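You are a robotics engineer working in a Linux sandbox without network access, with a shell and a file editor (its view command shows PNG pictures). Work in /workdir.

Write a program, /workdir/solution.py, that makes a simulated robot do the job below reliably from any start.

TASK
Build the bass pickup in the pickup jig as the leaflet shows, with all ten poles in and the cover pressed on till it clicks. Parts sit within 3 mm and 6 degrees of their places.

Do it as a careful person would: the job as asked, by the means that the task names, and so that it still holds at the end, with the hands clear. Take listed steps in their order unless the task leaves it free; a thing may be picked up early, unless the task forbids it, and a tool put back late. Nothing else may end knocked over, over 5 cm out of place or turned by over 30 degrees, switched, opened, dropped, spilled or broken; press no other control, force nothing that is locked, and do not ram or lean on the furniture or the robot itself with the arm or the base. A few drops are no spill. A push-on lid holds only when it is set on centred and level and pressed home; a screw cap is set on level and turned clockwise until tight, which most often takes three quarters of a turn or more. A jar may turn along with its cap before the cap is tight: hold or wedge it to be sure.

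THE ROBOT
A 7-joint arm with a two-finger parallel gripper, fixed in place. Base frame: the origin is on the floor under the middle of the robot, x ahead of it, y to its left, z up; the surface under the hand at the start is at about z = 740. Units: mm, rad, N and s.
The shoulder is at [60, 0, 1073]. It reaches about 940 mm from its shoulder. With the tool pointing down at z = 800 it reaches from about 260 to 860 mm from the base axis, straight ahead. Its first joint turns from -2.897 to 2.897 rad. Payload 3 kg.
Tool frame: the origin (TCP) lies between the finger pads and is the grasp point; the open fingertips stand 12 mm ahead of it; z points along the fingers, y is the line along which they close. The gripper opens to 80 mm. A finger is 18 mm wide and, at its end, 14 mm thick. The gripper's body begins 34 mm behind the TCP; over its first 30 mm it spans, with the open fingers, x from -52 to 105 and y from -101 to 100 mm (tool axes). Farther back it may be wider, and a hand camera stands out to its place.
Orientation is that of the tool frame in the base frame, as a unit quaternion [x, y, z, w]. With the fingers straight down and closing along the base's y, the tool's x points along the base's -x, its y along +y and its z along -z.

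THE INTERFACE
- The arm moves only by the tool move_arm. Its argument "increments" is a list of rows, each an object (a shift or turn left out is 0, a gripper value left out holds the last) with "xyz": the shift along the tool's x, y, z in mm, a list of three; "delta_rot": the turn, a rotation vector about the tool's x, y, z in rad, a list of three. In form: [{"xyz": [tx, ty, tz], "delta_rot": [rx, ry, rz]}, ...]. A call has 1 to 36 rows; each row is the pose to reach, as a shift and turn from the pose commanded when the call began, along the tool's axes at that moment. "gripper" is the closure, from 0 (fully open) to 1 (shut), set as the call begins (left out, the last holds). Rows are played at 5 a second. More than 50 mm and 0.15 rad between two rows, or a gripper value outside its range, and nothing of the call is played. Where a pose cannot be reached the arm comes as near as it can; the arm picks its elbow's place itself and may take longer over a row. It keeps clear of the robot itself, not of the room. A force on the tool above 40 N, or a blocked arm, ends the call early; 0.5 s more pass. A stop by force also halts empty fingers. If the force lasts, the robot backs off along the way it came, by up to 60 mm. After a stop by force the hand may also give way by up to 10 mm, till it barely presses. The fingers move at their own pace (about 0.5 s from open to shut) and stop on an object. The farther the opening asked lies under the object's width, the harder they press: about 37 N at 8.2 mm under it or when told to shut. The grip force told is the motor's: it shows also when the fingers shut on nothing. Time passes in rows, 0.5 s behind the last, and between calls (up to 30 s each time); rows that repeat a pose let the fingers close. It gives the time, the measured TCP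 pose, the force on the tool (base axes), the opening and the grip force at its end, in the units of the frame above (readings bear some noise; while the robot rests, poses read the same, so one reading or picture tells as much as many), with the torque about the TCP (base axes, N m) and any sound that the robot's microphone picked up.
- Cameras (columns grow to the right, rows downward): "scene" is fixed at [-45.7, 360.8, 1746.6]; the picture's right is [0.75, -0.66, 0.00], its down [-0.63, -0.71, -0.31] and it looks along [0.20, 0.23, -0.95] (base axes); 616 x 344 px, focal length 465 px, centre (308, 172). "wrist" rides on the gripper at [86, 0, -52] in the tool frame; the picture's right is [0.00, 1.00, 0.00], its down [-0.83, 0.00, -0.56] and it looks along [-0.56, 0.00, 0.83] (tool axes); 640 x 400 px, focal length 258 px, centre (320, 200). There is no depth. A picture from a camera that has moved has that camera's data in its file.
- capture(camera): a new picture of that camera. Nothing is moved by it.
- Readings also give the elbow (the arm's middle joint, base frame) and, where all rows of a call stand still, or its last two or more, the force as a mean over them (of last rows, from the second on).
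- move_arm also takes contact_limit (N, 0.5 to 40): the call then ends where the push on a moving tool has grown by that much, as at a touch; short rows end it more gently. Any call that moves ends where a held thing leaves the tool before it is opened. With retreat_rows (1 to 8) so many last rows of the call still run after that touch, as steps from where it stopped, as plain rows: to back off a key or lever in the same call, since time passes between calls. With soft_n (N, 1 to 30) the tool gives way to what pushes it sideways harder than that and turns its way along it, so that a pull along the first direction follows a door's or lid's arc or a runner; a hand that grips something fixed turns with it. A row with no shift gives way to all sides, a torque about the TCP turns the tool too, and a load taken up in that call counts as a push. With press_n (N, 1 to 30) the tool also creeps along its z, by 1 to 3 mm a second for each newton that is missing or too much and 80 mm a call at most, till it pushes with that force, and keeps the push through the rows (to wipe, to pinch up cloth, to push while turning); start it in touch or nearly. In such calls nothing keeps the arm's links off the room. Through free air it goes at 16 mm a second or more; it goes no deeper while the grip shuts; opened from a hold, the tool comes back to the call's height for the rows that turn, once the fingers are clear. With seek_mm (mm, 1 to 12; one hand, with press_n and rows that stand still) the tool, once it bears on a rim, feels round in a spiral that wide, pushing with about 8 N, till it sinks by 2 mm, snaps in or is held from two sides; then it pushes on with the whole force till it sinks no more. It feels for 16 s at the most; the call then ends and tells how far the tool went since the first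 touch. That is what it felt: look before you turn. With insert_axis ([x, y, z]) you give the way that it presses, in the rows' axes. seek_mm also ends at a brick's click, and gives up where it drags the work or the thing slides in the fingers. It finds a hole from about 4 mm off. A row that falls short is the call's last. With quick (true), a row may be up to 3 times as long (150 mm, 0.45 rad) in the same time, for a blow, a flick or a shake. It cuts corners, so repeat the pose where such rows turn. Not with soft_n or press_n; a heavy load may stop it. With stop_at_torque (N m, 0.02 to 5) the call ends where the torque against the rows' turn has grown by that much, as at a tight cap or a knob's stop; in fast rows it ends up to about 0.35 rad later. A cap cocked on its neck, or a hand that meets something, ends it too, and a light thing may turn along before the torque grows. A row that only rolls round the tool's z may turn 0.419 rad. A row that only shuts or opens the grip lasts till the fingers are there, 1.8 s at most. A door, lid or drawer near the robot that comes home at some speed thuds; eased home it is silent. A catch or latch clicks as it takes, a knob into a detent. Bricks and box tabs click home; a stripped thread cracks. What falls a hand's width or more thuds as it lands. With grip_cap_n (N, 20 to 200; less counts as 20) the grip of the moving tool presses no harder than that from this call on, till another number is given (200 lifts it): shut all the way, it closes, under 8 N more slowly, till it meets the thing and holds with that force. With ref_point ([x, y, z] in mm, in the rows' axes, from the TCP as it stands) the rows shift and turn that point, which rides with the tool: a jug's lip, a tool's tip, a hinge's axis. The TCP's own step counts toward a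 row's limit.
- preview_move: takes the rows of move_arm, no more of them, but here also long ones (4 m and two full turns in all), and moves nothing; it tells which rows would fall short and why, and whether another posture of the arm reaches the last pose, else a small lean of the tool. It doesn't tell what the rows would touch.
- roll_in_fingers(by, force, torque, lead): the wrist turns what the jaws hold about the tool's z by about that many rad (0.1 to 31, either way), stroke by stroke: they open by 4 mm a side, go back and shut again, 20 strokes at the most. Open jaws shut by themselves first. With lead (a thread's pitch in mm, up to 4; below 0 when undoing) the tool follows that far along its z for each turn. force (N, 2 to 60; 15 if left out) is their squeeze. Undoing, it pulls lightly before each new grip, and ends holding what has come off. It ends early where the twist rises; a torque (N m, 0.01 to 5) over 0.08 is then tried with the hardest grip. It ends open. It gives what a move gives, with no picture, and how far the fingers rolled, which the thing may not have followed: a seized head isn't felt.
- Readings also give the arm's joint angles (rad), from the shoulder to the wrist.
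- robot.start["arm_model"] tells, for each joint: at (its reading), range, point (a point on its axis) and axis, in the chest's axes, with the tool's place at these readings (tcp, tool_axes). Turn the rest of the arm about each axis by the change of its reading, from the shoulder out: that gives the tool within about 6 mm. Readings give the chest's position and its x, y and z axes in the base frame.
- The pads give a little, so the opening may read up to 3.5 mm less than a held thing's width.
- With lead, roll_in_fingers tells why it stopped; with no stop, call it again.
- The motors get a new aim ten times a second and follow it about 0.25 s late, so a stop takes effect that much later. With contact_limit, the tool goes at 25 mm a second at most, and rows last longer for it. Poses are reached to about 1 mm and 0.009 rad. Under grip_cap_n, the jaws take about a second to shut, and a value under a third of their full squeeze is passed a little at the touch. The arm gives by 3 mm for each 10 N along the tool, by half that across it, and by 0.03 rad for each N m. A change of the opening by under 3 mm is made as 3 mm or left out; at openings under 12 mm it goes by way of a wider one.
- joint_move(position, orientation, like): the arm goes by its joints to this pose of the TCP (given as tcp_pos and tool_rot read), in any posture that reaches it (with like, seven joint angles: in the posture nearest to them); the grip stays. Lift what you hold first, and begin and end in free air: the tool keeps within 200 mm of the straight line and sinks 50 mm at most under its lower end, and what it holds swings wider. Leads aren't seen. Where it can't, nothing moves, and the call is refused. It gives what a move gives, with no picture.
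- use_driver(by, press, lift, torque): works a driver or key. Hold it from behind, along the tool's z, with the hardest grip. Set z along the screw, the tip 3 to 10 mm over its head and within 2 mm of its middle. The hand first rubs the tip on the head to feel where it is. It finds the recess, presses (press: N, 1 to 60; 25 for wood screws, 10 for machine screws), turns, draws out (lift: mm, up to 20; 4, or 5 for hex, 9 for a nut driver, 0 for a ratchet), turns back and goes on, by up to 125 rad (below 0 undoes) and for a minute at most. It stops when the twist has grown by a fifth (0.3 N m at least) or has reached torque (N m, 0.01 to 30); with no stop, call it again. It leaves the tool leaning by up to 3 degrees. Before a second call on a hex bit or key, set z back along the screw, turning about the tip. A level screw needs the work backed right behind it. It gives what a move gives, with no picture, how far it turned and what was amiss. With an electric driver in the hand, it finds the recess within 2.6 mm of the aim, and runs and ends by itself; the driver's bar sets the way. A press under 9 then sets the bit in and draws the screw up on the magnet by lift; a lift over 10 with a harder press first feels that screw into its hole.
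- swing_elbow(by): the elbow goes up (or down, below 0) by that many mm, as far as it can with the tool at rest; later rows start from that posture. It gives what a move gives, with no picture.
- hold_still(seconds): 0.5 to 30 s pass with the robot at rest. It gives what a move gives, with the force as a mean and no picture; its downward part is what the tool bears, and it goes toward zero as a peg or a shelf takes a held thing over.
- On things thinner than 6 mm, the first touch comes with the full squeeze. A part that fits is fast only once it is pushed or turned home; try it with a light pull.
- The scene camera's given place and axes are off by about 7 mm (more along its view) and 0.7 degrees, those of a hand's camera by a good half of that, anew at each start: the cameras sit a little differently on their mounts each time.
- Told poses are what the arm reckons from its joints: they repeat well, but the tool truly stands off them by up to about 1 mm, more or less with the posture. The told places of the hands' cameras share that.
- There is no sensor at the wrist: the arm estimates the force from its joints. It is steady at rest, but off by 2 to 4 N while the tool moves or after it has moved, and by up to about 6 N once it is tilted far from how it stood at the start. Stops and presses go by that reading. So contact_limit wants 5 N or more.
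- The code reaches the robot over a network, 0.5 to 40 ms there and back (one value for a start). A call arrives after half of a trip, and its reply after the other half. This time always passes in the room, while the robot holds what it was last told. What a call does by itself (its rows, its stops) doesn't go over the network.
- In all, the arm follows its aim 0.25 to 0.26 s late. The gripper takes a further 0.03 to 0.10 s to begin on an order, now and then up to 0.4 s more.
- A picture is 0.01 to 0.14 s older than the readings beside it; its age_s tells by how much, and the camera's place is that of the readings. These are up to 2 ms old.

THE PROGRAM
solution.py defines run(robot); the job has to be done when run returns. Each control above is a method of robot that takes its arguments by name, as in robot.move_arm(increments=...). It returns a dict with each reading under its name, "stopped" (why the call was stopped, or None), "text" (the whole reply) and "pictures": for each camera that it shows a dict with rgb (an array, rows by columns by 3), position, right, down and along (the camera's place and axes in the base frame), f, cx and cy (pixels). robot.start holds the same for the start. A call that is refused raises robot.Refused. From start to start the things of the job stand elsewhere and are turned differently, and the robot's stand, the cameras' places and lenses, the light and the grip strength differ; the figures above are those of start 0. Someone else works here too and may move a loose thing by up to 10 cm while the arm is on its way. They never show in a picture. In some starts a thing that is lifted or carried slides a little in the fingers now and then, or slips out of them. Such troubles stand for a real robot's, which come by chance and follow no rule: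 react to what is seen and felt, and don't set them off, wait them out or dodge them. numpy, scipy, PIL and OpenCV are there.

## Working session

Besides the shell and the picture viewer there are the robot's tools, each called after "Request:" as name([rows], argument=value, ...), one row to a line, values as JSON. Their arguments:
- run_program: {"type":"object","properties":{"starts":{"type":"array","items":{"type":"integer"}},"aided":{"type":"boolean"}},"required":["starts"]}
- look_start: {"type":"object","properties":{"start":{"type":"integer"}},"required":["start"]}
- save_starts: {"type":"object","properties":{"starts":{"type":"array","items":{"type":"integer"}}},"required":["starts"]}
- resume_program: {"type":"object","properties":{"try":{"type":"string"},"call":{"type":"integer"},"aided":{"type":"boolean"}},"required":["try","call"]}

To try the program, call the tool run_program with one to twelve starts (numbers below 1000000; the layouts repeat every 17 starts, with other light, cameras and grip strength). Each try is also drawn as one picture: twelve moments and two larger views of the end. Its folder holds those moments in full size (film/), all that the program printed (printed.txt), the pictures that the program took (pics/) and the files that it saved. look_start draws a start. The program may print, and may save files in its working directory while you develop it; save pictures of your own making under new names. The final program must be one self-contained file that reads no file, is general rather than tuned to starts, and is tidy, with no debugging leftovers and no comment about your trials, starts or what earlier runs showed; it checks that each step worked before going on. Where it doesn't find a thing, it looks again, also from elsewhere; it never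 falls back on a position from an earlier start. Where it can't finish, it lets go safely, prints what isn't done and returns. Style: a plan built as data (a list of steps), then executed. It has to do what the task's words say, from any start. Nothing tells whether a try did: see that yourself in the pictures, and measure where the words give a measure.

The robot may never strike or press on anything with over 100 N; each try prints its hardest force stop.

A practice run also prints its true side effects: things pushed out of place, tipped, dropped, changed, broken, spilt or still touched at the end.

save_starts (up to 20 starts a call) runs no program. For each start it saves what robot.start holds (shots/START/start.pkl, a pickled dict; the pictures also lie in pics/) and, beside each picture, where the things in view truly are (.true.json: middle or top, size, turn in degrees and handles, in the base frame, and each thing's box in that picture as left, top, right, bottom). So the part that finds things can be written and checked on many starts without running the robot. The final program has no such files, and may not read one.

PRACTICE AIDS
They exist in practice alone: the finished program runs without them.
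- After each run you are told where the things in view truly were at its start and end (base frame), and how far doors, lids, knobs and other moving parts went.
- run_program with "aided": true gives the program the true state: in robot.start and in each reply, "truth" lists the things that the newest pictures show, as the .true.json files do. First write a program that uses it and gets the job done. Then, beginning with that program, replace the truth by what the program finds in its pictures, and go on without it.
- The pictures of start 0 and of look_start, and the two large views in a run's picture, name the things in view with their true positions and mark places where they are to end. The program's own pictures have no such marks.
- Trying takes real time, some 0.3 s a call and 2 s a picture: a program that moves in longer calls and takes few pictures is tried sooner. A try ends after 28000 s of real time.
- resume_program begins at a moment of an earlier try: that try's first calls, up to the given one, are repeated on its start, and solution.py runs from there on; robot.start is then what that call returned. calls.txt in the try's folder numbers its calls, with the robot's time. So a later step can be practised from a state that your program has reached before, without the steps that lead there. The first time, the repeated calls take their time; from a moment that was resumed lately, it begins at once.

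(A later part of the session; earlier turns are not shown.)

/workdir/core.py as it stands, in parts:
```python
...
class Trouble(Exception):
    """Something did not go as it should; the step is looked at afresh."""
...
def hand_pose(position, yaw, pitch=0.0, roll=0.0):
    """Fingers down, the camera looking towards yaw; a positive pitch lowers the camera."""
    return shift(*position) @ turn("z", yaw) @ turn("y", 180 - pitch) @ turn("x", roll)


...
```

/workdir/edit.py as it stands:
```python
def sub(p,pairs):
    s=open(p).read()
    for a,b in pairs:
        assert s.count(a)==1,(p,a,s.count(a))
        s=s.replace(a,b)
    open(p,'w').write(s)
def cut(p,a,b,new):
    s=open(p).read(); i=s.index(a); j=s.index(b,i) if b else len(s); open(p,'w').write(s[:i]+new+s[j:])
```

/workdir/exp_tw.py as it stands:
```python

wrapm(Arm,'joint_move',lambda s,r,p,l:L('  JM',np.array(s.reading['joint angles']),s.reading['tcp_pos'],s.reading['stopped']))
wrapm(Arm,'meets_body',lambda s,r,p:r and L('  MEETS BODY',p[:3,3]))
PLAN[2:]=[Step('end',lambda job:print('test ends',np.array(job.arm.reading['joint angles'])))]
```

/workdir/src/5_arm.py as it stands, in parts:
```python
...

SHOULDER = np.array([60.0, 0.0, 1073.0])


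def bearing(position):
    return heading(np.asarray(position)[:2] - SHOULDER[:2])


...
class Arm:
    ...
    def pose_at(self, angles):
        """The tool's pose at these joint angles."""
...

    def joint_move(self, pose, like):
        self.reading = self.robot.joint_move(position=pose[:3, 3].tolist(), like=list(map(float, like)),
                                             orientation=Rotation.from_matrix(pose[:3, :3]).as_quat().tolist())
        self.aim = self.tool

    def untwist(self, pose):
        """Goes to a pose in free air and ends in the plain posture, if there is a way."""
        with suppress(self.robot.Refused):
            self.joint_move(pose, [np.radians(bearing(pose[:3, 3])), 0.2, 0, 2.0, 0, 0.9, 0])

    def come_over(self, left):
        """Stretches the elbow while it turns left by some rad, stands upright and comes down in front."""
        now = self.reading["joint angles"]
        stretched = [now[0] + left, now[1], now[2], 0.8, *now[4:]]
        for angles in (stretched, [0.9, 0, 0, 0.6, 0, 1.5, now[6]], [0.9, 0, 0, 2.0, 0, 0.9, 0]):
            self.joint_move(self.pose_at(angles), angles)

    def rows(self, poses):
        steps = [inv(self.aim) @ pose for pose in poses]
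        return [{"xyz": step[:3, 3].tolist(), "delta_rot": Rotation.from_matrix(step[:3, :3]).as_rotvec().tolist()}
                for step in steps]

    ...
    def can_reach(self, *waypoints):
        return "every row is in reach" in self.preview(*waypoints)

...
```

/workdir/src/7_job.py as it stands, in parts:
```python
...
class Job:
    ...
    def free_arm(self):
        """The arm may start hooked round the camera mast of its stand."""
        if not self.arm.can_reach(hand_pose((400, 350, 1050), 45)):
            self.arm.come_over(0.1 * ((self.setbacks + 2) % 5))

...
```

Request:
run_program(starts=[519,557,532,549,587,577], aided=true)

```text
start 519: the program ran to its end; ended at 14 s after 8 calls; force stops 0; side effects: none; picture: runs/038_start519/film.png
truly, at the start (base frame, mm): green baseplate middle [151.0, 750.0, 758.0], turned -11.0 degrees; wound bass coil middle [-41.0, 543.0, 747.0], turned 84.0 degrees; wound bass coil middle [-206.0, 624.0, 747.0], turned -58.0 degrees; pole piece middle [370.0, 722.0, 750.0], turned -54.0 degrees; pole piece middle [9.0, 611.0, 750.0], turned -53.0 degrees; pole piece middle [28.0, 661.0, 750.0], turned -127.0 degrees; pole piece middle [191.0, 502.0, 750.0], turned -146.0 degrees; pole piece middle [371.0, 524.0, 750.0], turned 147.0 degrees; pole piece middle [304.0, 745.0, 750.0], turned -19.0 degrees; pole piece middle [16.0, 534.0, 750.0], turned -82.0 degrees; pole piece middle [210.0, 549.0, 750.0], turned 45.0 degrees; black bass cover middle [93.0, 444.0, 749.0], turned 4.0 degrees
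truly, at the end (base frame, mm): green baseplate middle [151.0, 750.0, 758.0], turned -11.0 degrees; wound bass coil middle [-41.0, 543.0, 747.0], turned 84.0 degrees; wound bass coil middle [-206.0, 624.0, 747.0], turned -58.0 degrees; pole piece middle [370.0, 722.0, 750.0], turned -54.0 degrees; pole piece middle [388.0, 614.0, 750.0], turned -89.0 degrees; pole piece middle [9.0, 611.0, 750.0], turned -53.0 degrees; pole piece middle [28.0, 661.0, 750.0], turned -127.0 degrees; pole piece middle [191.0, 502.0, 750.0], turned -146.0 degrees; pole piece middle [371.0, 524.0, 750.0], turned 147.0 degrees; pole piece middle [223.0, 600.0, 750.0], turned 163.0 degrees; pole piece middle [304.0, 745.0, 750.0], turned -19.0 degrees; pole piece middle [16.0, 534.0, 750.0], turned -82.0 degrees; pole piece middle [210.0, 549.0, 750.0], turned 45.0 degrees; black bass cover middle [93.0, 444.0, 749.0], turned 4.0 degrees; drilled pole block middle [280.0, 630.0, 749.0], turned 0.0 degrees; baseplate rest middle [151.0, 750.0, 747.0], turned -11.0 degrees
test ends [ 0.94  0.33  0.63  1.7  -0.17  1.45  0.12]
The pickup is built and its cover has clicked.

start 557: the program ran to its end; ended at 15 s after 8 calls; force stops 0; side effects: none; picture: runs/038_start557/film.png
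truly, at the start (base frame, mm): green baseplate middle [75.0, 725.0, 758.0], turned 0.0 degrees; wound bass coil middle [124.0, 483.0, 747.0], turned 168.0 degrees; wound bass coil middle [-53.0, 735.0, 747.0], turned -19.0 degrees; pole piece middle [374.0, 514.0, 750.0], turned 93.0 degrees; pole piece middle [272.0, 687.0, 750.0], turned -44.0 degrees; pole piece middle [317.0, 539.0, 750.0], turned 84.0 degrees; pole piece middle [365.0, 478.0, 750.0], turned 2.0 degrees; pole piece middle [236.0, 467.0, 750.0], turned -76.0 degrees; pole piece middle [284.0, 771.0, 750.0], turned -138.0 degrees; black bass cover middle [199.0, 718.0, 749.0], turned 151.0 degrees
truly, at the end (base frame, mm): green baseplate middle [75.0, 725.0, 758.0], turned 0.0 degrees; wound bass coil middle [124.0, 483.0, 747.0], turned 168.0 degrees; wound bass coil middle [-53.0, 735.0, 747.0], turned -19.0 degrees; pole piece middle [404.0, 739.0, 750.0], turned 102.0 degrees; pole piece middle [366.0, 728.0, 750.0], turned 39.0 degrees; pole piece middle [374.0, 514.0, 750.0], turned 93.0 degrees; pole piece middle [272.0, 687.0, 750.0], turned -44.0 degrees; pole piece middle [317.0, 539.0, 750.0], turned 84.0 degrees; pole piece middle [418.0, 766.0, 750.0], turned 114.0 degrees; pole piece middle [365.0, 478.0, 750.0], turned 2.0 degrees; pole piece middle [236.0, 467.0, 750.0], turned -76.0 degrees; pole piece middle [284.0, 771.0, 750.0], turned -138.0 degrees; pole piece middle [407.0, 644.0, 750.0], turned 90.0 degrees; black bass cover middle [199.0, 718.0, 749.0], turned 151.0 degrees; baseplate rest middle [75.0, 725.0, 747.0], turned 0.0 degrees; drilled pole block middle [330.0, 630.0, 749.0], turned 0.0 degrees
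test ends [ 1.03  0.38  0.48  1.59 -0.16  1.47  0.12]
The pickup is built and its cover has clicked.

start 532: the program ran to its end; ended at 14 s after 8 calls; force stops 0; side effects: none; picture: runs/038_start532/film.png
truly, at the start (base frame, mm): green baseplate middle [-20.0, 737.0, 758.0], turned 2.0 degrees; wound bass coil middle [-150.0, 784.0, 747.0], turned 171.0 degrees; wound bass coil middle [-143.0, 660.0, 747.0], turned -95.0 degrees; pole piece middle [10.0, 793.0, 750.0], turned 172.0 degrees; pole piece middle [299.0, 543.0, 750.0], turned -159.0 degrees; pole piece middle [23.0, 514.0, 750.0], turned -49.0 degrees; pole piece middle [71.0, 546.0, 750.0], turned 26.0 degrees; pole piece middle [338.0, 532.0, 750.0], turned 90.0 degrees; pole piece middle [203.0, 787.0, 750.0], turned -170.0 degrees; pole piece middle [-32.0, 525.0, 750.0], turned -106.0 degrees; pole piece middle [151.0, 555.0, 750.0], turned -169.0 degrees; pole piece middle [61.0, 668.0, 750.0], turned 67.0 degrees; black bass cover middle [110.0, 754.0, 749.0], turned -1.0 degrees
truly, at the end (base frame, mm): green baseplate middle [-20.0, 737.0, 758.0], turned 2.0 degrees; wound bass coil middle [-150.0, 784.0, 747.0], turned 171.0 degrees; wound bass coil middle [-143.0, 660.0, 747.0], turned -95.0 degrees; pole piece middle [10.0, 793.0, 750.0], turned 172.0 degrees; pole piece middle [299.0, 543.0, 750.0], turned -159.0 degrees; pole piece middle [23.0, 514.0, 750.0], turned -49.0 degrees; pole piece middle [71.0, 546.0, 750.0], turned 26.0 degrees; pole piece middle [260.0, 756.0, 750.0], turned -153.0 degrees; pole piece middle [338.0, 532.0, 750.0], turned 90.0 degrees; pole piece middle [203.0, 787.0, 750.0], turned -170.0 degrees; pole piece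 middle [-32.0, 525.0, 750.0], turned -106.0 degrees; pole piece middle [151.0, 555.0, 750.0], turned -169.0 degrees; pole piece middle [61.0, 668.0, 750.0], turned 67.0 degrees; black bass cover middle [110.0, 754.0, 749.0], turned -1.0 degrees; baseplate rest middle [-20.0, 737.0, 747.0], turned 2.0 degrees; drilled pole block middle [237.0, 669.0, 749.0], turned -10.0 degrees
test ends [ 1.1   0.37  0.59  1.64 -0.18  1.46  0.13]
The pickup is built and its cover has clicked.

start 549: the program ran to its end; ended at 185 s after 284 calls; force stops 0; side effects: none; picture: runs/038_start549/film.png
truly, at the start (base frame, mm): green baseplate middle [-20.0, 737.0, 758.0], turned 2.0 degrees; wound bass coil middle [-150.0, 784.0, 747.0], turned 171.0 degrees; wound bass coil middle [-143.0, 660.0, 747.0], turned -95.0 degrees; pole piece middle [10.0, 793.0, 750.0], turned 172.0 degrees; pole piece middle [299.0, 543.0, 750.0], turned -159.0 degrees; pole piece middle [23.0, 514.0, 750.0], turned -49.0 degrees; pole piece middle [71.0, 546.0, 750.0], turned 26.0 degrees; pole piece middle [338.0, 532.0, 750.0], turned 90.0 degrees; pole piece middle [203.0, 787.0, 750.0], turned -170.0 degrees; pole piece middle [-32.0, 525.0, 750.0], turned -106.0 degrees; pole piece middle [61.0, 668.0, 750.0], turned 67.0 degrees; black bass cover middle [110.0, 754.0, 749.0], turned -1.0 degrees
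truly, at the end (base frame, mm): green baseplate middle [-20.0, 737.0, 758.0], turned 2.0 degrees; wound bass coil middle [-150.0, 784.0, 747.0], turned 171.0 degrees; wound bass coil middle [-143.0, 660.0, 747.0], turned -95.0 degrees; pole piece middle [299.0, 543.0, 750.0], turned -159.0 degrees; pole piece middle [338.0, 532.0, 750.0], turned 90.0 degrees; black bass cover middle [110.0, 754.0, 749.0], turned -1.0 degrees
get the arm free: it found no way there; nothing moved
find the jig: the jig is nowhere to be seen
find the jig: the jig is nowhere to be seen
find the jig: the jig is nowhere to be seen
find the jig: the jig is nowhere to be seen
find the jig: the jig is nowhere to be seen
find the jig: the jig is nowhere to be seen
find the jig: the jig is nowhere to be seen
find the jig: the jig is nowhere to be seen
Not done: find the jig; end

start 587: the program ran to its end; ended at 5 s after 5 calls; force stops 0; side effects: none; picture: runs/038_start587/film.png
truly, at the start (base frame, mm): green baseplate middle [151.0, 750.0, 758.0], turned -11.0 degrees; wound bass coil middle [-41.0, 543.0, 747.0], turned 84.0 degrees; wound bass coil middle [-206.0, 624.0, 747.0], turned -58.0 degrees; pole piece middle [388.0, 614.0, 750.0], turned -89.0 degrees; pole piece middle [9.0, 611.0, 750.0], turned -53.0 degrees; pole piece middle [28.0, 661.0, 750.0], turned -127.0 degrees; pole piece middle [191.0, 502.0, 750.0], turned -146.0 degrees; pole piece middle [371.0, 524.0, 750.0], turned 147.0 degrees; pole piece middle [223.0, 600.0, 750.0], turned 163.0 degrees; pole piece middle [304.0, 745.0, 750.0], turned -19.0 degrees; pole piece middle [16.0, 534.0, 750.0], turned -82.0 degrees; pole piece middle [210.0, 549.0, 750.0], turned 45.0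 degrees; black bass cover middle [93.0, 444.0, 749.0], turned 4.0 degrees
truly, at the end (base frame, mm): green baseplate middle [151.0, 750.0, 758.0], turned -11.0 degrees; wound bass coil middle [-41.0, 543.0, 747.0], turned 84.0 degrees; wound bass coil middle [-206.0, 624.0, 747.0], turned -58.0 degrees; pole piece middle [370.0, 722.0, 750.0], turned -54.0 degrees; pole piece middle [388.0, 614.0, 750.0], turned -89.0 degrees; pole piece middle [9.0, 611.0, 750.0], turned -53.0 degrees; pole piece middle [28.0, 661.0, 750.0], turned -127.0 degrees; pole piece middle [191.0, 502.0, 750.0], turned -146.0 degrees; pole piece middle [371.0, 524.0, 750.0], turned 147.0 degrees; pole piece middle [223.0, 600.0, 750.0], turned 163.0 degrees; pole piece middle [304.0, 745.0, 750.0], turned -19.0 degrees; pole piece middle [16.0, 534.0, 750.0], turned -82.0 degrees; pole piece middle [210.0, 549.0, 750.0], turned 45.0 degrees; black bass cover middle [93.0, 444.0, 749.0], turned 4.0 degrees; baseplate rest middle [151.0, 750.0, 747.0], turned -11.0 degrees; drilled pole block middle [280.0, 630.0, 749.0], turned 0.0 degrees
test ends [ 1.16  0.29  0.4   1.7  -0.1   1.43  0.07]
The pickup is built and its cover has clicked.

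start 577: the program ran to its end; ended at 5 s after 5 calls; force stops 0; side effects: none; picture: runs/038_start577/film.png
truly, at the start (base frame, mm): green baseplate middle [113.0, 713.0, 758.0], turned 4.0 degrees; wound bass coil middle [47.0, 607.0, 747.0], turned -120.0 degrees; wound bass coil middle [-115.0, 570.0, 747.0], turned 153.0 degrees; pole piece middle [223.0, 755.0, 750.0], turned -118.0 degrees; pole piece middle [183.0, 770.0, 750.0], turned 139.0 degrees; pole piece middle [311.0, 694.0, 750.0], turned -176.0 degrees; pole piece middle [134.0, 547.0, 750.0], turned -81.0 degrees; pole piece middle [280.0, 701.0, 750.0], turned 94.0 degrees; pole piece middle [428.0, 498.0, 750.0], turned 100.0 degrees; black bass cover middle [163.0, 449.0, 749.0], turned 115.0 degrees; baseplate rest middle [113.0, 713.0, 747.0], turned 4.0 degrees
truly, at the end (base frame, mm): green baseplate middle [113.0, 713.0, 758.0], turned 4.0 degrees; wound bass coil middle [47.0, 607.0, 747.0], turned -120.0 degrees; wound bass coil middle [-115.0, 570.0, 747.0], turned 153.0 degrees; pole piece middle [223.0, 755.0, 750.0], turned -118.0 degrees; pole piece middle [448.0, 651.0, 750.0], turned -61.0 degrees; pole piece middle [183.0, 770.0, 750.0], turned 139.0 degrees; pole piece middle [311.0, 694.0, 750.0], turned -176.0 degrees; pole piece middle [134.0, 547.0, 750.0], turned -81.0 degrees; pole piece middle [295.0, 629.0, 750.0], turned -6.0 degrees; pole piece middle [280.0, 701.0, 750.0], turned 94.0 degrees; pole piece middle [384.0, 753.0, 750.0], turned 132.0 degrees; pole piece middle [428.0, 498.0, 750.0], turned 100.0 degrees; pole piece middle [433.0, 731.0, 750.0], turned -121.0 degrees; black bass cover middle [163.0, 449.0, 749.0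], turned 115.0 degrees; drilled pole block middle [380.0, 630.0, 749.0], turned 0.0 degrees; baseplate rest middle [113.0, 713.0, 747.0], turned 4.0 degrees
test ends [ 0.8   0.43  0.62  1.56 -0.22  1.49  0.15]
The pickup is built and its cover has clicked.
```

```bash
cd /workdir; for d in $(ls -d runs/* | tail -6); do echo == $d; grep -h "JM\|MEETS\|STEP get\|PRINT\|body\|UNTWIST\|blocked" $d/log.txt | cut -c1-170; done; W=200 ./lg.sh 027_start63 "STEP lay" 60; cat lg.sh
```

```text
== runs/038_start519
[   0.0] STEP get the arm free [ 0.9 -0.7  1.1  2.4  0.7  1.2  1.6]
[   0.0]   JM [ 1.11 -0.72  1.06  0.79  0.65  1.25  1.62] [-512.4, -68.9, 1667.3] None
[   0.0]   JM [ 0.61 -0.    0.29  0.6   0.01  1.5   1.6 ] [342.3, 355.3, 1724.9] None
[   0.0]   JM [ 0.58 -0.    0.32  2.    0.    0.9   0.  ] [433.3, 470.6, 1124.6] None
[  13.6] PRINT test ends [ 0.94  0.33  0.63  1.7  -0.17  1.45  0.12]
[  13.6] PRINT The pickup is built and its cover has clicked.
== runs/038_start532
[   0.0] STEP get the arm free [ 0.9 -0.7  1.2  2.5  0.7  1.1  1.6]
[   0.0]   JM [ 1.1  -0.66  1.17  0.81  0.71  1.08  1.61] [-534.5, -69.5, 1683.2] None
[   0.0]   JM [ 0.73 -0.02  0.16  0.63  0.01  1.48  1.61] [343.1, 356.0, 1723.2] None
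[   0.0]   JM [ 0.68 -0.    0.21  2.    0.    0.9   0.  ] [433.6, 470.4, 1124.4] None
[  14.1] PRINT test ends [ 1.1   0.37  0.59  1.64 -0.18  1.46  0.13]
[  14.1] PRINT The pickup is built and its cover has clicked.
== runs/038_start549
[   0.0] STEP get the arm free [ 1.  -0.8  1.1  2.3  0.8  1.3  1.7]
[   0.0]   JM [ 1.2  -0.84  1.15  0.8   0.76  1.33  1.75] [-554.0, -206.2, 1568.7] None
[   0.0] PRINT get the arm free: it found no way there; nothing moved
[   4.4]   MEETS BODY [  57.12  585.97 1057.71]
[  30.6] PRINT find the jig: the jig is nowhere to be seen
[  52.1] PRINT find the jig: the jig is nowhere to be seen
[  73.9] PRINT find the jig: the jig is nowhere to be seen
[  96.8] PRINT find the jig: the jig is nowhere to be seen
[ 119.5] PRINT find the jig: the jig is nowhere to be seen
[ 140.8] PRINT find the jig: the jig is nowhere to be seen
[ 161.5] PRINT find the jig: the jig is nowhere to be seen
[ 183.4] PRINT find the jig: the jig is nowhere to be seen
[ 185.4] PRINT Not done: find the jig; end
== runs/038_start557
[   0.0] STEP get the arm free [ 1.  -0.8  0.9  2.4  0.6  1.3  1.5]
[   0.0]   JM [ 1.16 -0.81  0.92  0.79  0.64  1.33  1.51] [-485.6, -99.9, 1667.6] None
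[   0.0]   JM [ 0.76  0.02  0.15  0.57 -0.01  1.52  1.51] [341.1, 355.2, 1724.7] None
[   0.0]   JM [ 0.7  0.   0.2  2.   0.   0.9 -0. ] [433.8, 470.7, 1124.4] None
[  14.7] PRINT test ends [ 1.03  0.38  0.48  1.59 -0.16  1.47  0.12]
[  14.7] PRINT The pickup is built and its cover has clicked.
== runs/038_start577
[   0.0] STEP get the arm free [ 1.  -0.2  0.8  2.3  0.2  1.   1.7]
[   4.9] PRINT test ends [ 0.8   0.43  0.62  1.56 -0.22  1.49  0.15]
[   4.9] PRINT The pickup is built and its cover has clicked.
== runs/038_start587
[   0.0] STEP get the arm free [ 1.3 -0.4  0.6  2.6  0.3  0.9  1.6]
[   5.4] PRINT test ends [ 1.16  0.29  0.4   1.7  -0.1   1.43  0.07]
[   5.4] PRINT The pickup is built and its cover has clicked.
[53.0] STEP lay the baseplate in the jig [1.2 1. -0.1 0.9 0.1 1.2 0.4]
[53.0] choose take the baseplate: cost 4.0 [527.8 665.9 762.5] yaw122 p16.0 r-2.9 open 64 strain 0.7
[66.0] look_again pic15 share 0.94 [0.53 0.11 0.57] at [526.7 668.8 753.1] tilt 0
[70.2] lower -> short 0.0 [0. -0.61 0.48] at [528.4 666. 761.4] yaw122 p15.8 r-3.1 Fz 0.1
[72.1] grip: [528.4 666. 761.5] yaw122 p15.8 r-3.1 w48.7 F[2.6 -0.5 0.1] []
[72.1] sight_in_hand pic16 share 0.98 [-0.16 0.36 -0.27] rot [0.1 -0.3 -0.1] at [526.8 669. 753.5]
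[73.5] choose fit the baseplate: cost 1.2 [500.2 495.6 764.2] yaw135 p16.0 r-2.9 open 56 
[76.5] sight_in_hand pic17 share 1.00 [0.06 0.03 -0.04] rot [0.2 0. 0. ] at [498.1 498. 785.7]
[76.5] follow_slide grip [-0.87 -0.16 8.93] truth-est (tool) [-0.95 0.31 -2.99]
[76.5] lined up [500.2 495.6 764.2] yaw135 p16.0 r-2.9 drop 9.0 grip [-0.87 -0.16 8.93]
[76.5] PRINT lay the baseplate in the jig: held like this, the baseplate can't be set low enough
[78.0] choose put the baseplate down: cost 2.4 [190.1 552.8 757. ] yaw167 p16.0 r-2.8 open 61 
[85.5] lower -> short 0.0 [0.61 -0.43 -0.85] at [191. 553. 756.2] yaw167 p16.1 r-2.8 Fz 2.6
[96.7] wrong colour baseplate [498.31 498.39 755.83]
[96.7] confirm_part pic18 share 0.49 [1.15 -0.07 -1.55] rot [0.6 0. -0. ] at [498. 497.9 757.7]
[118.0] survey [('pole ', 643, 389, 740), ('basep', 187, 554, 740), ('coil', 324, 474, 740), ('coil', 386, 649, 740), ('cover', 600, 561, 740), ('pole', 403, 563, 750), ('pole', 552, 351, 750), ('pole
[118.0] choose take the baseplate: cost 0.5 [187.4 554.1 752.9] yaw-13 p0.0 r0.0 open 64 
[130.8] look_again pic28 share 1.00 [-0.71 0.01 0.63] at [188. 554. 739.2] tilt 0
[135.0] lower -> short 0.0 [-0.48 0.84 0.43] at [188.7 554.7 752.5] yaw-13 p-0.1 r-0.1 Fz 1.3
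[136.9] grip: [188.7 554.7 752.6] yaw-13 p-0.1 r-0.1 w48.4 F[1.6 1.7 1.2] []
[136.9] sight_in_hand pic29 share 1.00 [0.1 0.14 -0.39] rot [0. -0.3 -0. ] at [188.2 554.9 739.6]
[138.3] choose fit the baseplate: cost 0.4 [498. 498.7 769.2] yaw135 p0.0 r-0.0 open 55 
[143.9] sight_in_hand pic30 share 1.00 [0. 0.02 0. ] rot [0. -0. 0.] at [498.3 497.6 787.2]
[143.9] follow_slide grip [0.45 0. 13.4 ] truth-est (tool) [-0.4 0.08 -3.7 ]
[143.9] lined up [498. 498.7 769.2] yaw135 p0.0 r-0.0 drop 0.0 grip [0.45 0. 13.4 ]
[148.2] arrive: [498.2 498.3 768.7] yaw135 p-0.1 r-0.0 w48.4 F[-0.4 2.7 4.8] []
[149.3] arrive: [497.6 498.9 768.6] yaw135 p-0.2 r-0.1 w48.4 F[-0.6 0.8 7.4] []
[150.4] arrive: [497.4 499. 768.6] yaw135 p-0.2 r-0.1 w48.4 F[-0.9 1.2 6.9] []
[151.5] arrive: [498.5 499. 768.5] yaw135 p0.1 r-0.1 w48.4 F[0.1 2. 1.6] touch a []
[151.5] lower -> short 1.3 [0.16 -0.56 -1.26] at [498.5 499. 768.5] yaw135 p0.1 r-0.1 Fz 1.6
[161.4] confirm_part pic31 share 0.98 [0.3 0.02 -1.02] rot [-1.6 -0.4 -0.2] at [498.3 498.5 756.9]
[161.4] confirm_part pic31 share 0.97 [-0.3 -0.12 -0.11] rot [0. 0. -0.1] at [498.6 498.5 755.8]
[161.4] STEP set coil 1 on its pins [0.9 0.7 -0.1 1.8 0.1 0.6 0. ]
[161.4] choose take the coil: cost 0.2 [323.6 473.9 757.1] yaw115 p0.0 r0.0 open 36 
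[165.8] look_again pic33 share 0.91 [-0.16 -0.09 -0.04] at [323.7 474.1 739.9] tilt 0
[170.0] lower -> short 0.0 [0.08 -0.23 -0.43] at [323.9 474.1 757.6] yaw115 p0.2 r-0.0 Fz 2.0
[171.9] grip: [323.9 474.1 757.6] yaw115 p0.2 r-0.0 w21.2 F[0.9 1.6 1.9] []
[171.9] sight_in_hand pic34 share 0.81 [0.28 0.18 -0.27] rot [0.1 -0.1 -0. ] at [323.8 473.9 740.1]
[173.3] choose fit the coil: cost 0.0 [506.6 506.5 776.6] yaw135 p0.0 r-0.0 open 28 
[175.2] go: [443.1 495.6 797.4] yaw128 p0.1 r0.4 w0.0 F[-0.7 1. 1.9] the held thing left the tool; the commande []
[175.2] PRINT set coil 1 on its pins: the part slipped out of the fingers
[185.2] wrong colour coil [506.25 506.37 758.83]
[185.2] confirm_part pic35 share 0.13 [2.09 0.78 -0.99] rot [-0. 0.1 0.2] at [504.5 505.8 760.5]
[185.2] wrong colour coil [490.38 490.42 758.83]
[185.2] confirm_part pic35 share 0.15 [0.84 -1.44 1.68] rot [0.4 1.1 0.1] at [490.4 488.4 757.5]
[206.5] survey [('pole ', 643, 389, 740), ('coil', 386, 649, 740), ('coil', 396, 484, 740), ('cover', 600, 561, 740), ('pole', 403, 563, 750), ('pole', 552, 351, 750), ('pole', 631, 464, 750), ('pole'
[206.5] choose take the coil: cost 0.5 [386.1 648.7 757.1] yaw75 p0.0 r0.0 open 36 
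[216.2] look_again pic45 share 0.99 [-0.29 0.11 -0.15] at [386. 649. 740.] tilt 0
[220.4] lower -> short 0.0 [-0.12 -0.15 0.08] at [386.2 649.1 757.2] yaw75 p0.1 r-0.1 Fz 2.0
[222.3] grip: [386.2 649.1 757.2] yaw75 p0.1 r-0.1 w21.2 F[0.4 2.7 2.1] []
[222.3] sight_in_hand pic46 share 0.86 [0.2 0.19 -0.12] rot [0. -0.1 -0. ] at [385.9 648.8 740.1]
[223.7] choose fit the coil: cost 0.2 [506.5 506.6 776.1] yaw135 p0.0 r0.0 open 28 
[227.0] sight_in_hand pic47 share 0.80 [1.52 0.11 -0.97] rot [0.4 0.5 0.1] at [507.6 504.4 790. ]
[227.0] follow_slide grip [0.15 0. 17.22] truth-est (tool) [0.14 -0.45 0.38]
[227.0] lined up [506.5 506.6 776.1] yaw135 p0.0 r0.0 drop 0.0 grip [0.15 0. 17.22]
[230.6] <genexpr>: [507. 506.9 776.3] yaw135 p0.1 r0.1 w21.2 F[1.6 1.4 2.1] touch []
[230.6] lower -> short 2.2 [0.16 -0.59 -2.25] at [507. 506.9 776.3] yaw135 p0.1 r0.1 Fz 2.1
[240.8] confirm_part pic48 share 1.00 [-0.29 -0.31 -0.57] rot [-0.5 -0. 0. ] at [506.8 506.5 759.3]
[240.8] confirm_part pic48 share 1.00 [-0.61 -0.31 -0.22] rot [0. 0. 0.1] at [506.9 506.6 758.8]
[240.8] STEP set coil 2 on its pins [0.9 0.7 -0.1 1.8 0.1 0.6 0. ]
#!/bin/bash
# lg.sh RUN FROM_REGEX NLINES [EXCLUDE]
sed -n "/$2/,\$p" runs/$1/log.txt | grep -v "${4:-zzzz}" | sed 's/miss(tool)//; s/d(tool)//; s/makeshift False swing 0//; s/  */ /g; s/rot \[-\?0\. -\?0\. -\?0\. \?\]//; s/stopped in row [0-9]*: //; s/the force on the tool changed by as much/touch/; s/\[ /[/g; s/strain 0.0//' | cut -c1-${W:-170} | head -$3
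```

```bash
cd /workdir; python - <<'EOF'
from edit import sub
sub('src/5_arm.py',[('''    def come_over(self, left):
        """Stretches the elbow while it turns left by some rad, stands upright and comes down in front."""
        now = self.reading["joint angles"]
        stretched = [now[0] + left, now[1], now[2], 0.8, *now[4:]]
        for angles in (stretched, [0.9, 0, 0, 0.6, 0, 1.5, now[6]], [0.9, 0, 0, 2.0, 0, 0.9, 0]):
            self.joint_move(self.pose_at(angles), angles)
''','''    def come_over(self):
        """Stretches the elbow, stands upright and comes down in front, in short joint moves."""
        now = self.reading["joint angles"]
        stretched = [now[0] + 0.1, now[1], now[2], 0.8, *now[4:]]
        for posture in (stretched, [0.9, 0, 0, 0.6, 0, 1.5, now[6]], [0.9, 0, 0, 2.0, 0, 0.9, 0]):
            for angles in np.linspace(self.reading["joint angles"], posture, 4)[1:]:
                self.joint_move(self.pose_at(angles), angles)
'''),('like=list(map(float, like))','like=[float(angle) for angle in like]')])
sub('src/7_job.py',[('''        if not self.arm.can_reach(hand_pose((400, 350, 1050), 45)):
            self.arm.come_over(0.1 * ((self.setbacks + 2) % 5))''','''        if self.setbacks or not self.arm.can_reach(hand_pose((400, 350, 1050), 45)):
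            self.arm.come_over()''')])
EOF
awk 'length>120{print FILENAME": "FNR}' src/*.py; ./build.sh dev.py exp_tw.py; W=190 ./lg.sh 027_start74 "STEP put in pole 8" 75
```

```text
[323.2] STEP put in pole 8 [0.6 0.5 0.1 2. -0.1 0.6 0.9]
[323.2] choose take the pole: cost 2.2 [810.2 366.2 764.6] yaw24 p24.0 r0.0 open 20 
[327.9] look_again pic62 share 1.00 [-0.99 0.28 0.44] at [815.6 368.9 750.9] tilt 0
[332.1] lower -> short 0.0 [-0.19 0.32 -0.44] at [810.9 367.2 765.1] yaw24 p24.0 r0.2 Fz 2.2
[334.1] grip: [810.9 367.2 765.1] yaw24 p24.0 r0.2 w8.1 F[-0.1 -0.5 2.2] []
[334.1] sight_in_hand pic63 share 0.14 [0.11 -0. 0.24]  at [815.4 369.3 750.6]
[334.1] sight_in_hand pic63 share 0.09 [-0.3 -0. -0.67]  at [815.4 369.3 749.6]
[334.1] sight_in_hand pic63 share 0.02 [0.02 -0. 0.05]  at [815.4 369.3 746.8]
[334.1] sight_in_hand pic63 share 0.12 [0.55 0. 1.22]  at [815.4 369.3 743.5]
[335.7] choose fit the pole: cost 0.9 [523.7 381.1 784.1] yaw69 p24.0 r0.0 open 15 
[340.1] sight_in_hand pic64 share 0.67 [0.02 -0.08 0.11] rot [-0.2 0. -0. ] at [525.2 385.7 798.7]
[340.1] sight_in_hand pic64 share 0.58 [-0.31 -0.11 -0.68] rot [-0.1 -0. -0. ] at [525.2 385.7 797.5]
[340.1] sight_in_hand pic64 share 0.55 [-0.35 -0.09 -0.77]  at [525.2 385.7 795.6]
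[340.1] sight_in_hand pic64 share 0.49 [0.23 -0.11 0.53] rot [0.1 0. -0. ] at [525.2 385.7 792.2]
[340.1] follow_slide grip [1.2 0. 15.02] truth-est (tool) [0.95 -0.18 0.45]
[340.1] look_at_holes pic64 share 0.74 [0.8 0.53 -0.36] rot [0. 0. -0.2] at [533.2 392.2 740.9]
[340.1] lined up [523.4 379.6 784.1] yaw69 p24.0 r0.0 drop 6.5 grip [1.2 0. 15.02]
[343.2] <genexpr>: [523.5 380.3 798.4] yaw69 p24.4 r-0.1 w8.1 F[0.7 -0.4 0.2] touch []
[343.2] lower -> short 7.8 [-3.81 0.18 -6.84] at [523.5 380.3 798.4] yaw69 p24.4 r-0.1 Fz 0.2
[346.4] <genexpr>: [523. 378.1 798.8] yaw69 p23.9 r0.0 w8.1 F[-1.5 -1.1 1. ] touch a []
[346.4] lower -> short 8.2 [-2.85 -0.15 -7.71] at [523. 378.1 798.8] yaw69 p23.9 r0.0 Fz 1.0
[349.8] <genexpr>: [524.5 381.3 798.1] yaw69 p23.9 r0.0 w8.1 F[0.9 -2.5 0.2] touch []
[349.8] lower -> short 7.5 [-3.96 -0.4 -6.45] at [524.5 381.3 798.1] yaw69 p23.9 r0.0 Fz 0.2
[351.9] arrive: [523.4 380.4 801.9] yaw69 p23.9 r0.0 w8.1 F[0.4 -1.5 -0.4] []
[353.0] arrive: [524.8 381.6 802. ] yaw69 p23.9 r-0.1 w8.1 F[0.1 -1.7 -1.1] []
[355.2] <genexpr>: [525. 379.5 798.5] yaw69 p23.9 r-0.1 w8.1 F[-2. -1.8 1.8] touch a []
[355.2] lower -> short 7.9 [-3.67 -0.51 -7.02] at [525. 379.5 798.5] yaw69 p23.9 r-0.1 Fz 1.8
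[358.4] <genexpr>: [521.5 379.6 798.4] yaw69 p23.9 r-0.1 w8.1 F[0.7 -2.3 3.5] touch a []
[358.4] lower -> short 7.8 [-2.56 0.79 -7.4 ] at [521.5 379.6 798.4] yaw69 p23.9 r-0.1 Fz 3.5
[361.7] <genexpr>: [523.2 377.7 798.7] yaw69 p23.9 r-0.1 w8.1 F[-0.6 -1.5 2.8] touch a []
[361.7] lower -> short 8.1 [-3.45 -0.48 -7.33] at [523.2 377.7 798.7] yaw69 p23.9 r-0.1 Fz 2.8
[365.0] <genexpr>: [524.1 381.4 797.9] yaw69 p24.3 r-0.2 w8.1 F[0.2 -1.7 2.2] touch a []
[365.0] lower -> short 7.3 [-2.92 0.01 -6.69] at [524.1 381.4 797.9] yaw69 p24.3 r-0.2 Fz 2.2
[368.4] <genexpr>: [524.1 378.5 798.4] yaw69 p24.3 r-0.1 w8.1 F[0.1 -1.9 1. ] touch a []
[368.4] lower -> short 7.8 [-3.57 -0.03 -6.95] at [524.1 378.5 798.4] yaw69 p24.3 r-0.1 Fz 1.0
[371.8] <genexpr>: [523.3 380.9 797.8] yaw69 p24.3 r-0.0 w8.1 F[-0.4 -2.2 0. ] touch []
[371.8] lower -> short 7.2 [-2.92 -0.42 -6.58] at [523.3 380.9 797.8] yaw69 p24.3 r-0.0 Fz 0.0
[375.0] <genexpr>: [521.5 378.2 798.7] yaw69 p23.8 r0.2 w8.1 F[0.2 0.2 1.3] touch a []
[375.0] lower -> short 8.1 [-2.58 0.28 -7.72] at [521.5 378.2 798.7] yaw69 p23.8 r0.2 Fz 1.3
[378.1] <genexpr>: [524.9 380.6 797.8] yaw69 p24.0 r0.1 w8.1 F[-0.2 -2.5 2.5] touch a []
[378.1] lower -> short 7.2 [-3.19 -0.02 -6.46] at [524.9 380.6 797.8] yaw69 p24.0 r0.1 Fz 2.5
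[381.7] <genexpr>: [523. 376.5 798.7] yaw69 p24.0 r0.1 w8.1 F[0.5 -3. 1.9] touch []
[381.7] lower -> short 8.1 [-3.27 -0.73 -7.41] at [523. 376.5 798.7] yaw69 p24.0 r0.1 Fz 1.9
[385.6] <genexpr>: [524.7 382.4 796.8] yaw69 p24.4 r-0.2 w8.4 F[0.5 -1.4 0.8] touch []
[385.6] lower -> short 6.2 [-2.61 -0.19 -5.63] at [524.7 382.4 796.8] yaw69 p24.4 r-0.2 Fz 0.8
[386.5] PRINT put in pole 8: the pole doesn't go into its hole
[388.1] choose put the pole down: cost 1.5 [332.1 474.4 764.8] yaw39 p24.0 r-0.0 open 20 
[394.6] lower -> short 0.0 [-0.27 0.07 -0.97] at [331.9 474.4 764.3] yaw39 p23.7 r-0.0 Fz 4.6
[403.6] look_at_holes pic65 share 0.78 [0.81 0.09 0.38] rot [0. 0. 0.2] at [533.3 392.3 740.9]
[403.6] poles xxxxxxx...
[425.3] survey [('pole ', 729, 293, 741), ('cover', 649, 488, 741), ('pole', 464, 384, 751), ('pole', 330, 473, 751), ('pole', 824, 322, 751)]
[425.3] choose take the pole: cost 0.1 [330.3 473.3 765.7] yaw72 p0.0 r0.0 open 20 
[436.9] look_again pic75 share 0.93 [-0.66 -0.61 0. ] at [331.1 473.8 750.9] tilt 0
[441.1] lower -> short 0.0 [-0.57 -0.04 0.39] at [331.3 474.3 765.3] yaw72 p0.1 r-0.2 Fz -0.3
[443.3] grip: [331.3 474.3 765.4] yaw72 p0.1 r-0.2 w8.4 F[0.4 -4. -0.2] []
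[443.3] sight_in_hand pic76 share 0.78 [-0.02 0.09 -0.19] rot [0.5 -0.1 0. ] at [331.1 473.8 751.1]
[444.7] choose fit the pole: cost 1.1 [526. 384.2 784.4] yaw-3 p0.0 r-0.0 open 15 
[449.0] sight_in_hand pic77 share 0.90 [-0.05 0.01 0.04] rot [0.4 -0.2 -0. ] at [525.3 384.6 798.2]
[449.0] follow_slide grip [0.6 -0. 14.51] truth-est (tool) [-0.76 -0.51 0.09]
[449.0] look_at_holes pic77 share 0.95 [1. -0.67 0. ] rot [0. 0. 0.3] at [533. 392.2 740.9]
[449.0] lined up [525.7 384.2 784.4] yaw-3 p0.0 r-0.0 drop 3.5 grip [0.6 -0. 14.51]
[453.5] arrive: [526.7 385.4 791.3] yaw-2 p-0.1 r0.5 w8.4 F[0. -3.2 9.5] []
[454.6] arrive: [526.3 385.1 791.4] yaw-3 p0.2 r0.1 w8.4 F[-1. -1.2 16.2] []
[455.8] arrive: [526.3 385.1 791.4] yaw-3 p0.2 r0.1 w8.4 F[-1. -1.3 16.2] []
[456.9] arrive: [526.6 385.3 791.3] yaw-3 p0.3 r0.4 w8.4 F[-1.5 -1.7 23. ] []
[456.9] lower -> short 0.0 [-0.88 1.17 -3.4 ] at [526.6 385.3 791.3] yaw-3 p0.3 r0.4 Fz 23.0
[461.7] arrive: [523.8 382.4 816.4] yaw-3 p-0.2 r-0.7 w16.5 F[-0.1 -1.8 -0.5] []
[463.0] arrive: [526.1 384.8 824.2] yaw-3 p0.2 r-0.3 w16.5 F[0.5 -1.7 -1.2] []
[463.0] STEP put in pole 9 [1.1 0.6 -0.4 2. 0.3 0.6 0.5]
[463.0] choose take the pole: cost 3.2 [821.7 322.8 765.8] yaw-12 p24.0 r0.0 open 20 strain 0.1
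[467.8] look_again pic79 share 0.61 [-0.1 0.15 0.05] at [824.1 322.4 750.9] tilt 0
[472.0] lower -> short 0.0 [-0.12 0.16 0.21] at [822.1 323. 765.7] yaw-12 p24.1 r0.2 Fz 1.8
[474.2] grip: [822.2 323.2 765.8] yaw-12 p24.1 r0.3 w8.1 F[1.7 -2.8 1.5] []
[474.2] sight_in_hand pic80 share 0.30 [0.27 0.04 0.61] rot [0.1 0.1 0. ] at [824.2 322.9 750.2]
[474.2] sight_in_hand pic80 share 0.24 [0. 0.04 -0. ] rot [-0.1 -0.3 0. ] at [824.2 322.9 748.9]
```

Request:
run_program(starts=[549,519,634,536,73], aided=true)

```text
start 549: the program ran to its end; ended at 24 s after 16 calls; force stops 0; side effects: none; picture: runs/039_start549/film.png
truly, at the start (base frame, mm): green baseplate middle [-20.0, 737.0, 758.0], turned 2.0 degrees; wound bass coil middle [-150.0, 784.0, 747.0], turned 171.0 degrees; wound bass coil middle [-143.0, 660.0, 747.0], turned -95.0 degrees; pole piece middle [10.0, 793.0, 750.0], turned 172.0 degrees; pole piece middle [299.0, 543.0, 750.0], turned -159.0 degrees; pole piece middle [23.0, 514.0, 750.0], turned -49.0 degrees; pole piece middle [71.0, 546.0, 750.0], turned 26.0 degrees; pole piece middle [338.0, 532.0, 750.0], turned 90.0 degrees; pole piece middle [203.0, 787.0, 750.0], turned -170.0 degrees; pole piece middle [-32.0, 525.0, 750.0], turned -106.0 degrees; pole piece middle [61.0, 668.0, 750.0], turned 67.0 degrees; black bass cover middle [110.0, 754.0, 749.0], turned -1.0 degrees
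truly, at the end (base frame, mm): green baseplate middle [-20.0, 737.0, 758.0], turned 2.0 degrees; wound bass coil middle [-150.0, 784.0, 747.0], turned 171.0 degrees; wound bass coil middle [-143.0, 660.0, 747.0], turned -95.0 degrees; pole piece middle [10.0, 793.0, 750.0], turned 172.0 degrees; pole piece middle [299.0, 543.0, 750.0], turned -159.0 degrees; pole piece middle [23.0, 514.0, 750.0], turned -49.0 degrees; pole piece middle [71.0, 546.0, 750.0], turned 26.0 degrees; pole piece middle [338.0, 532.0, 750.0], turned 90.0 degrees; pole piece middle [203.0, 787.0, 750.0], turned -170.0 degrees; pole piece middle [-32.0, 525.0, 750.0], turned -106.0 degrees; pole piece middle [151.0, 555.0, 750.0], turned -169.0 degrees; pole piece middle [61.0, 668.0, 750.0], turned 67.0 degrees; black bass cover middle [110.0, 754.0, 749.0], turned -1.0 degrees; baseplate rest middle [-20.0, 737.0, 747.0], turned 2.0 degrees; drilled pole block middle [237.0, 669.0, 749.0], turned -10.0 degrees; bass pickup leaflet middle [66.0, 921.0, 873.0], turned 0.0 degrees
test ends [ 1.04  0.34  0.62  1.68 -0.18  1.45  0.12]
The pickup is built and its cover has clicked.

start 519: the program ran to its end; ended at 9 s after 17 calls; force stops 0; side effects: none; picture: runs/039_start519/film.png
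truly, at the start (base frame, mm): green baseplate middle [151.0, 750.0, 758.0], turned -11.0 degrees; wound bass coil middle [-41.0, 543.0, 747.0], turned 84.0 degrees; wound bass coil middle [-206.0, 624.0, 747.0], turned -58.0 degrees; pole piece middle [370.0, 722.0, 750.0], turned -54.0 degrees; pole piece middle [9.0, 611.0, 750.0], turned -53.0 degrees; pole piece middle [28.0, 661.0, 750.0], turned -127.0 degrees; pole piece middle [191.0, 502.0, 750.0], turned -146.0 degrees; pole piece middle [371.0, 524.0, 750.0], turned 147.0 degrees; pole piece middle [304.0, 745.0, 750.0], turned -19.0 degrees; pole piece middle [16.0, 534.0, 750.0], turned -82.0 degrees; pole piece middle [210.0, 549.0, 750.0], turned 45.0 degrees; black bass cover middle [93.0, 444.0, 749.0], turned 4.0 degrees
truly, at the end (base frame, mm): green baseplate middle [151.0, 750.0, 758.0], turned -11.0 degrees; wound bass coil middle [-41.0, 543.0, 747.0], turned 84.0 degrees; wound bass coil middle [-206.0, 624.0, 747.0], turned -58.0 degrees; pole piece middle [370.0, 722.0, 750.0], turned -54.0 degrees; pole piece middle [9.0, 611.0, 750.0], turned -53.0 degrees; pole piece middle [28.0, 661.0, 750.0], turned -127.0 degrees; pole piece middle [191.0, 502.0, 750.0], turned -146.0 degrees; pole piece middle [371.0, 524.0, 750.0], turned 147.0 degrees; pole piece middle [304.0, 745.0, 750.0], turned -19.0 degrees; pole piece middle [16.0, 534.0, 750.0], turned -82.0 degrees; pole piece middle [210.0, 549.0, 750.0], turned 45.0 degrees; black bass cover middle [93.0, 444.0, 749.0], turned 4.0 degrees
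get the arm free: it found no way there; nothing moved
get the arm free: it found no way there; nothing moved
get the arm free: it found no way there; nothing moved
get the arm free: it found no way there; nothing moved
get the arm free: it found no way there; nothing moved
get the arm free: it found no way there; nothing moved
get the arm free: it found no way there; nothing moved
get the arm free: it found no way there; nothing moved
Not done: get the arm free; find the jig; end

start 634: the program ran to its end; ended at 23 s after 16 calls; force stops 0; side effects: none; picture: runs/039_start634/film.png
truly, at the start (base frame, mm): green baseplate middle [-20.0, 737.0, 758.0], turned 2.0 degrees; wound bass coil middle [-150.0, 784.0, 747.0], turned 171.0 degrees; wound bass coil middle [-143.0, 660.0, 747.0], turned -95.0 degrees; pole piece middle [10.0, 793.0, 750.0], turned 172.0 degrees; pole piece middle [299.0, 543.0, 750.0], turned -159.0 degrees; pole piece middle [23.0, 514.0, 750.0], turned -49.0 degrees; pole piece middle [71.0, 546.0, 750.0], turned 26.0 degrees; pole piece middle [338.0, 532.0, 750.0], turned 90.0 degrees; pole piece middle [203.0, 787.0, 750.0], turned -170.0 degrees; pole piece middle [-32.0, 525.0, 750.0], turned -106.0 degrees; pole piece middle [151.0, 555.0, 750.0], turned -169.0 degrees; pole piece middle [61.0, 668.0, 750.0], turned 67.0 degrees; black bass cover middle [110.0, 754.0, 749.0], turned -1.0 degrees
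truly, at the end (base frame, mm): green baseplate middle [-20.0, 737.0, 758.0], turned 2.0 degrees; wound bass coil middle [-150.0, 784.0, 747.0], turned 171.0 degrees; wound bass coil middle [-143.0, 660.0, 747.0], turned -95.0 degrees; pole piece middle [10.0, 793.0, 750.0], turned 172.0 degrees; pole piece middle [299.0, 543.0, 750.0], turned -159.0 degrees; pole piece middle [23.0, 514.0, 750.0], turned -49.0 degrees; pole piece middle [71.0, 546.0, 750.0], turned 26.0 degrees; pole piece middle [260.0, 756.0, 750.0], turned -153.0 degrees; pole piece middle [338.0, 532.0, 750.0], turned 90.0 degrees; pole piece middle [203.0, 787.0, 750.0], turned -170.0 degrees; pole piece middle [-32.0, 525.0, 750.0], turned -106.0 degrees; pole piece middle [151.0, 555.0, 750.0], turned -169.0 degrees; pole piece middle [61.0, 668.0, 750.0], turned 67.0 degrees; black bass cover middle [110.0, 754.0, 749.0], turned -1.0 degrees; baseplate rest middle [-20.0, 737.0, 747.0], turned 2.0 degrees; drilled pole block middle [237.0, 669.0, 749.0], turned -10.0 degrees
test ends [ 1.05  0.39  0.65  1.62 -0.22  1.47  0.14]
The pickup is built and its cover has clicked.

start 536: the program ran to its end; ended at 9 s after 17 calls; force stops 0; side effects: none; picture: runs/039_start536/film.png
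truly, at the start (base frame, mm): green baseplate middle [152.0, 750.0, 758.0], turned -11.0 degrees; wound bass coil middle [-41.0, 543.0, 747.0], turned 84.0 degrees; wound bass coil middle [-206.0, 624.0, 747.0], turned -59.0 degrees; pole piece middle [9.0, 611.0, 750.0], turned -53.0 degrees; pole piece middle [28.0, 661.0, 750.0], turned -127.0 degrees; pole piece middle [191.0, 502.0, 750.0], turned -146.0 degrees; pole piece middle [371.0, 524.0, 750.0], turned 147.0 degrees; pole piece middle [223.0, 600.0, 750.0], turned 163.0 degrees; pole piece middle [304.0, 745.0, 750.0], turned -19.0 degrees; pole piece middle [16.0, 534.0, 750.0], turned -82.0 degrees; pole piece middle [210.0, 549.0, 750.0], turned 45.0 degrees; black bass cover middle [94.0, 444.0, 749.0], turned 4.0 degrees
truly, at the end (base frame, mm): green baseplate middle [152.0, 750.0, 758.0], turned -11.0 degrees; wound bass coil middle [-41.0, 543.0, 747.0], turned 84.0 degrees; wound bass coil middle [-206.0, 624.0, 747.0], turned -59.0 degrees; pole piece middle [9.0, 611.0, 750.0], turned -53.0 degrees; pole piece middle [28.0, 661.0, 750.0], turned -127.0 degrees; pole piece middle [191.0, 502.0, 750.0], turned -146.0 degrees; pole piece middle [371.0, 524.0, 750.0], turned 147.0 degrees; pole piece middle [223.0, 600.0, 750.0], turned 163.0 degrees; pole piece middle [304.0, 745.0, 750.0], turned -19.0 degrees; pole piece middle [16.0, 534.0, 750.0], turned -82.0 degrees; pole piece middle [210.0, 549.0, 750.0], turned 45.0 degrees; black bass cover middle [94.0, 444.0, 749.0], turned 4.0 degrees
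get the arm free: it found no way there; nothing moved
get the arm free: it found no way there; nothing moved
get the arm free: it found no way there; nothing moved
get the arm free: it found no way there; nothing moved
get the arm free: it found no way there; nothing moved
get the arm free: it found no way there; nothing moved
get the arm free: it found no way there; nothing moved
get the arm free: it found no way there; nothing moved
Not done: get the arm free; find the jig; end

start 73: the program ran to its end; ended at 9 s after 17 calls; force stops 0; side effects: none; picture: runs/039_start73/film.png
truly, at the start (base frame, mm): green baseplate middle [-20.0, 737.0, 758.0], turned 2.0 degrees; wound bass coil middle [-150.0, 784.0, 747.0], turned 171.0 degrees; wound bass coil middle [-143.0, 660.0, 747.0], turned -95.0 degrees; pole piece middle [10.0, 793.0, 750.0], turned 172.0 degrees; pole piece middle [299.0, 543.0, 750.0], turned -159.0 degrees; pole piece middle [23.0, 514.0, 750.0], turned -49.0 degrees; pole piece middle [71.0, 546.0, 750.0], turned 26.0 degrees; pole piece middle [338.0, 532.0, 750.0], turned 90.0 degrees; pole piece middle [203.0, 787.0, 750.0], turned -170.0 degrees; pole piece middle [-32.0, 525.0, 750.0], turned -106.0 degrees; pole piece middle [151.0, 555.0, 750.0], turned -169.0 degrees; pole piece middle [61.0, 668.0, 750.0], turned 67.0 degrees; black bass cover middle [110.0, 754.0, 749.0], turned -1.0 degrees
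truly, at the end (base frame, mm): green baseplate middle [-20.0, 737.0, 758.0], turned 2.0 degrees; wound bass coil middle [-150.0, 784.0, 747.0], turned 171.0 degrees; wound bass coil middle [-143.0, 660.0, 747.0], turned -95.0 degrees; pole piece middle [10.0, 793.0, 750.0], turned 172.0 degrees; pole piece middle [299.0, 543.0, 750.0], turned -159.0 degrees; pole piece middle [23.0, 514.0, 750.0], turned -49.0 degrees; pole piece middle [71.0, 546.0, 750.0], turned 26.0 degrees; pole piece middle [338.0, 532.0, 750.0], turned 90.0 degrees; pole piece middle [203.0, 787.0, 750.0], turned -170.0 degrees; pole piece middle [-32.0, 525.0, 750.0], turned -106.0 degrees; pole piece middle [151.0, 555.0, 750.0], turned -169.0 degrees; pole piece middle [61.0, 668.0, 750.0], turned 67.0 degrees; black bass cover middle [110.0, 754.0, 749.0], turned -1.0 degrees
get the arm free: it found no way there; nothing moved
get the arm free: it found no way there; nothing moved
get the arm free: it found no way there; nothing moved
get the arm free: it found no way there; nothing moved
get the arm free: it found no way there; nothing moved
get the arm free: it found no way there; nothing moved
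get the arm free: it found no way there; nothing moved
get the arm free: it found no way there; nothing moved
Not done: get the arm free; find the jig; end
```

```bash
cd /workdir; python - <<'EOF'
from edit import sub,cut
cut('src/5_arm.py','    def joint_move(self','    def rows(self','''    def joint_move(self, pose, like):
        """Goes to a pose by the joints, in the posture nearest to one, if there is a way."""
        with suppress(self.robot.Refused):
            self.reading = self.robot.joint_move(position=pose[:3, 3].tolist(), like=[float(angle) for angle in like],
                                                 orientation=Rotation.from_matrix(pose[:3, :3]).as_quat().tolist())
            self.aim = self.tool

    def untwist(self, pose):
        self.joint_move(pose, [np.radians(bearing(pose[:3, 3])), 0.2, 0, 2.0, 0, 0.9, 0])

    def come_over(self):
        """Turns a little to the left, stretches the elbow, stands upright and comes down in front."""
        turned = np.add(self.reading["joint angles"], [0.2, 0, 0, 0, 0, 0, 0])
        stretched, upright = [*turned[:3], 0.8, *turned[4:]], [0.9, 0, 0, 0.6, 0, 1.5, turned[6]]
        for posture in (turned, stretched, upright, AT_EASE):
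            for angles in np.linspace(self.reading["joint angles"], posture, 3)[1:]:
                self.joint_move(self.pose_at(angles), angles)
        if np.abs(np.subtract(self.reading["joint angles"], AT_EASE)).max() > 0.8:
            raise Trouble("the arm found no way to the front")

''')
sub('src/5_arm.py',[('SHOULDER = np.array([60.0, 0.0, 1073.0])\n','SHOULDER = np.array([60.0, 0.0, 1073.0])\nAT_EASE = [0.9, 0.1, 0, 2.0, 0, 0.9, 0]  # joint angles in rad\n'),
('[np.radians(bearing(pose[:3, 3])), 0.2, 0, 2.0, 0, 0.9, 0]','[np.radians(bearing(pose[:3, 3])), *AT_EASE[1:]]')])
sub('src/7_job.py',[('self.arm.can_reach(hand_pose((400, 350, 1050), 45))','self.arm.can_reach(self.arm.pose_at(AT_EASE))')])
EOF
awk 'length>120{print FILENAME": "FNR}' src/*.py; ./build.sh dev.py exp_tw.py
```

```text
(no output)
```

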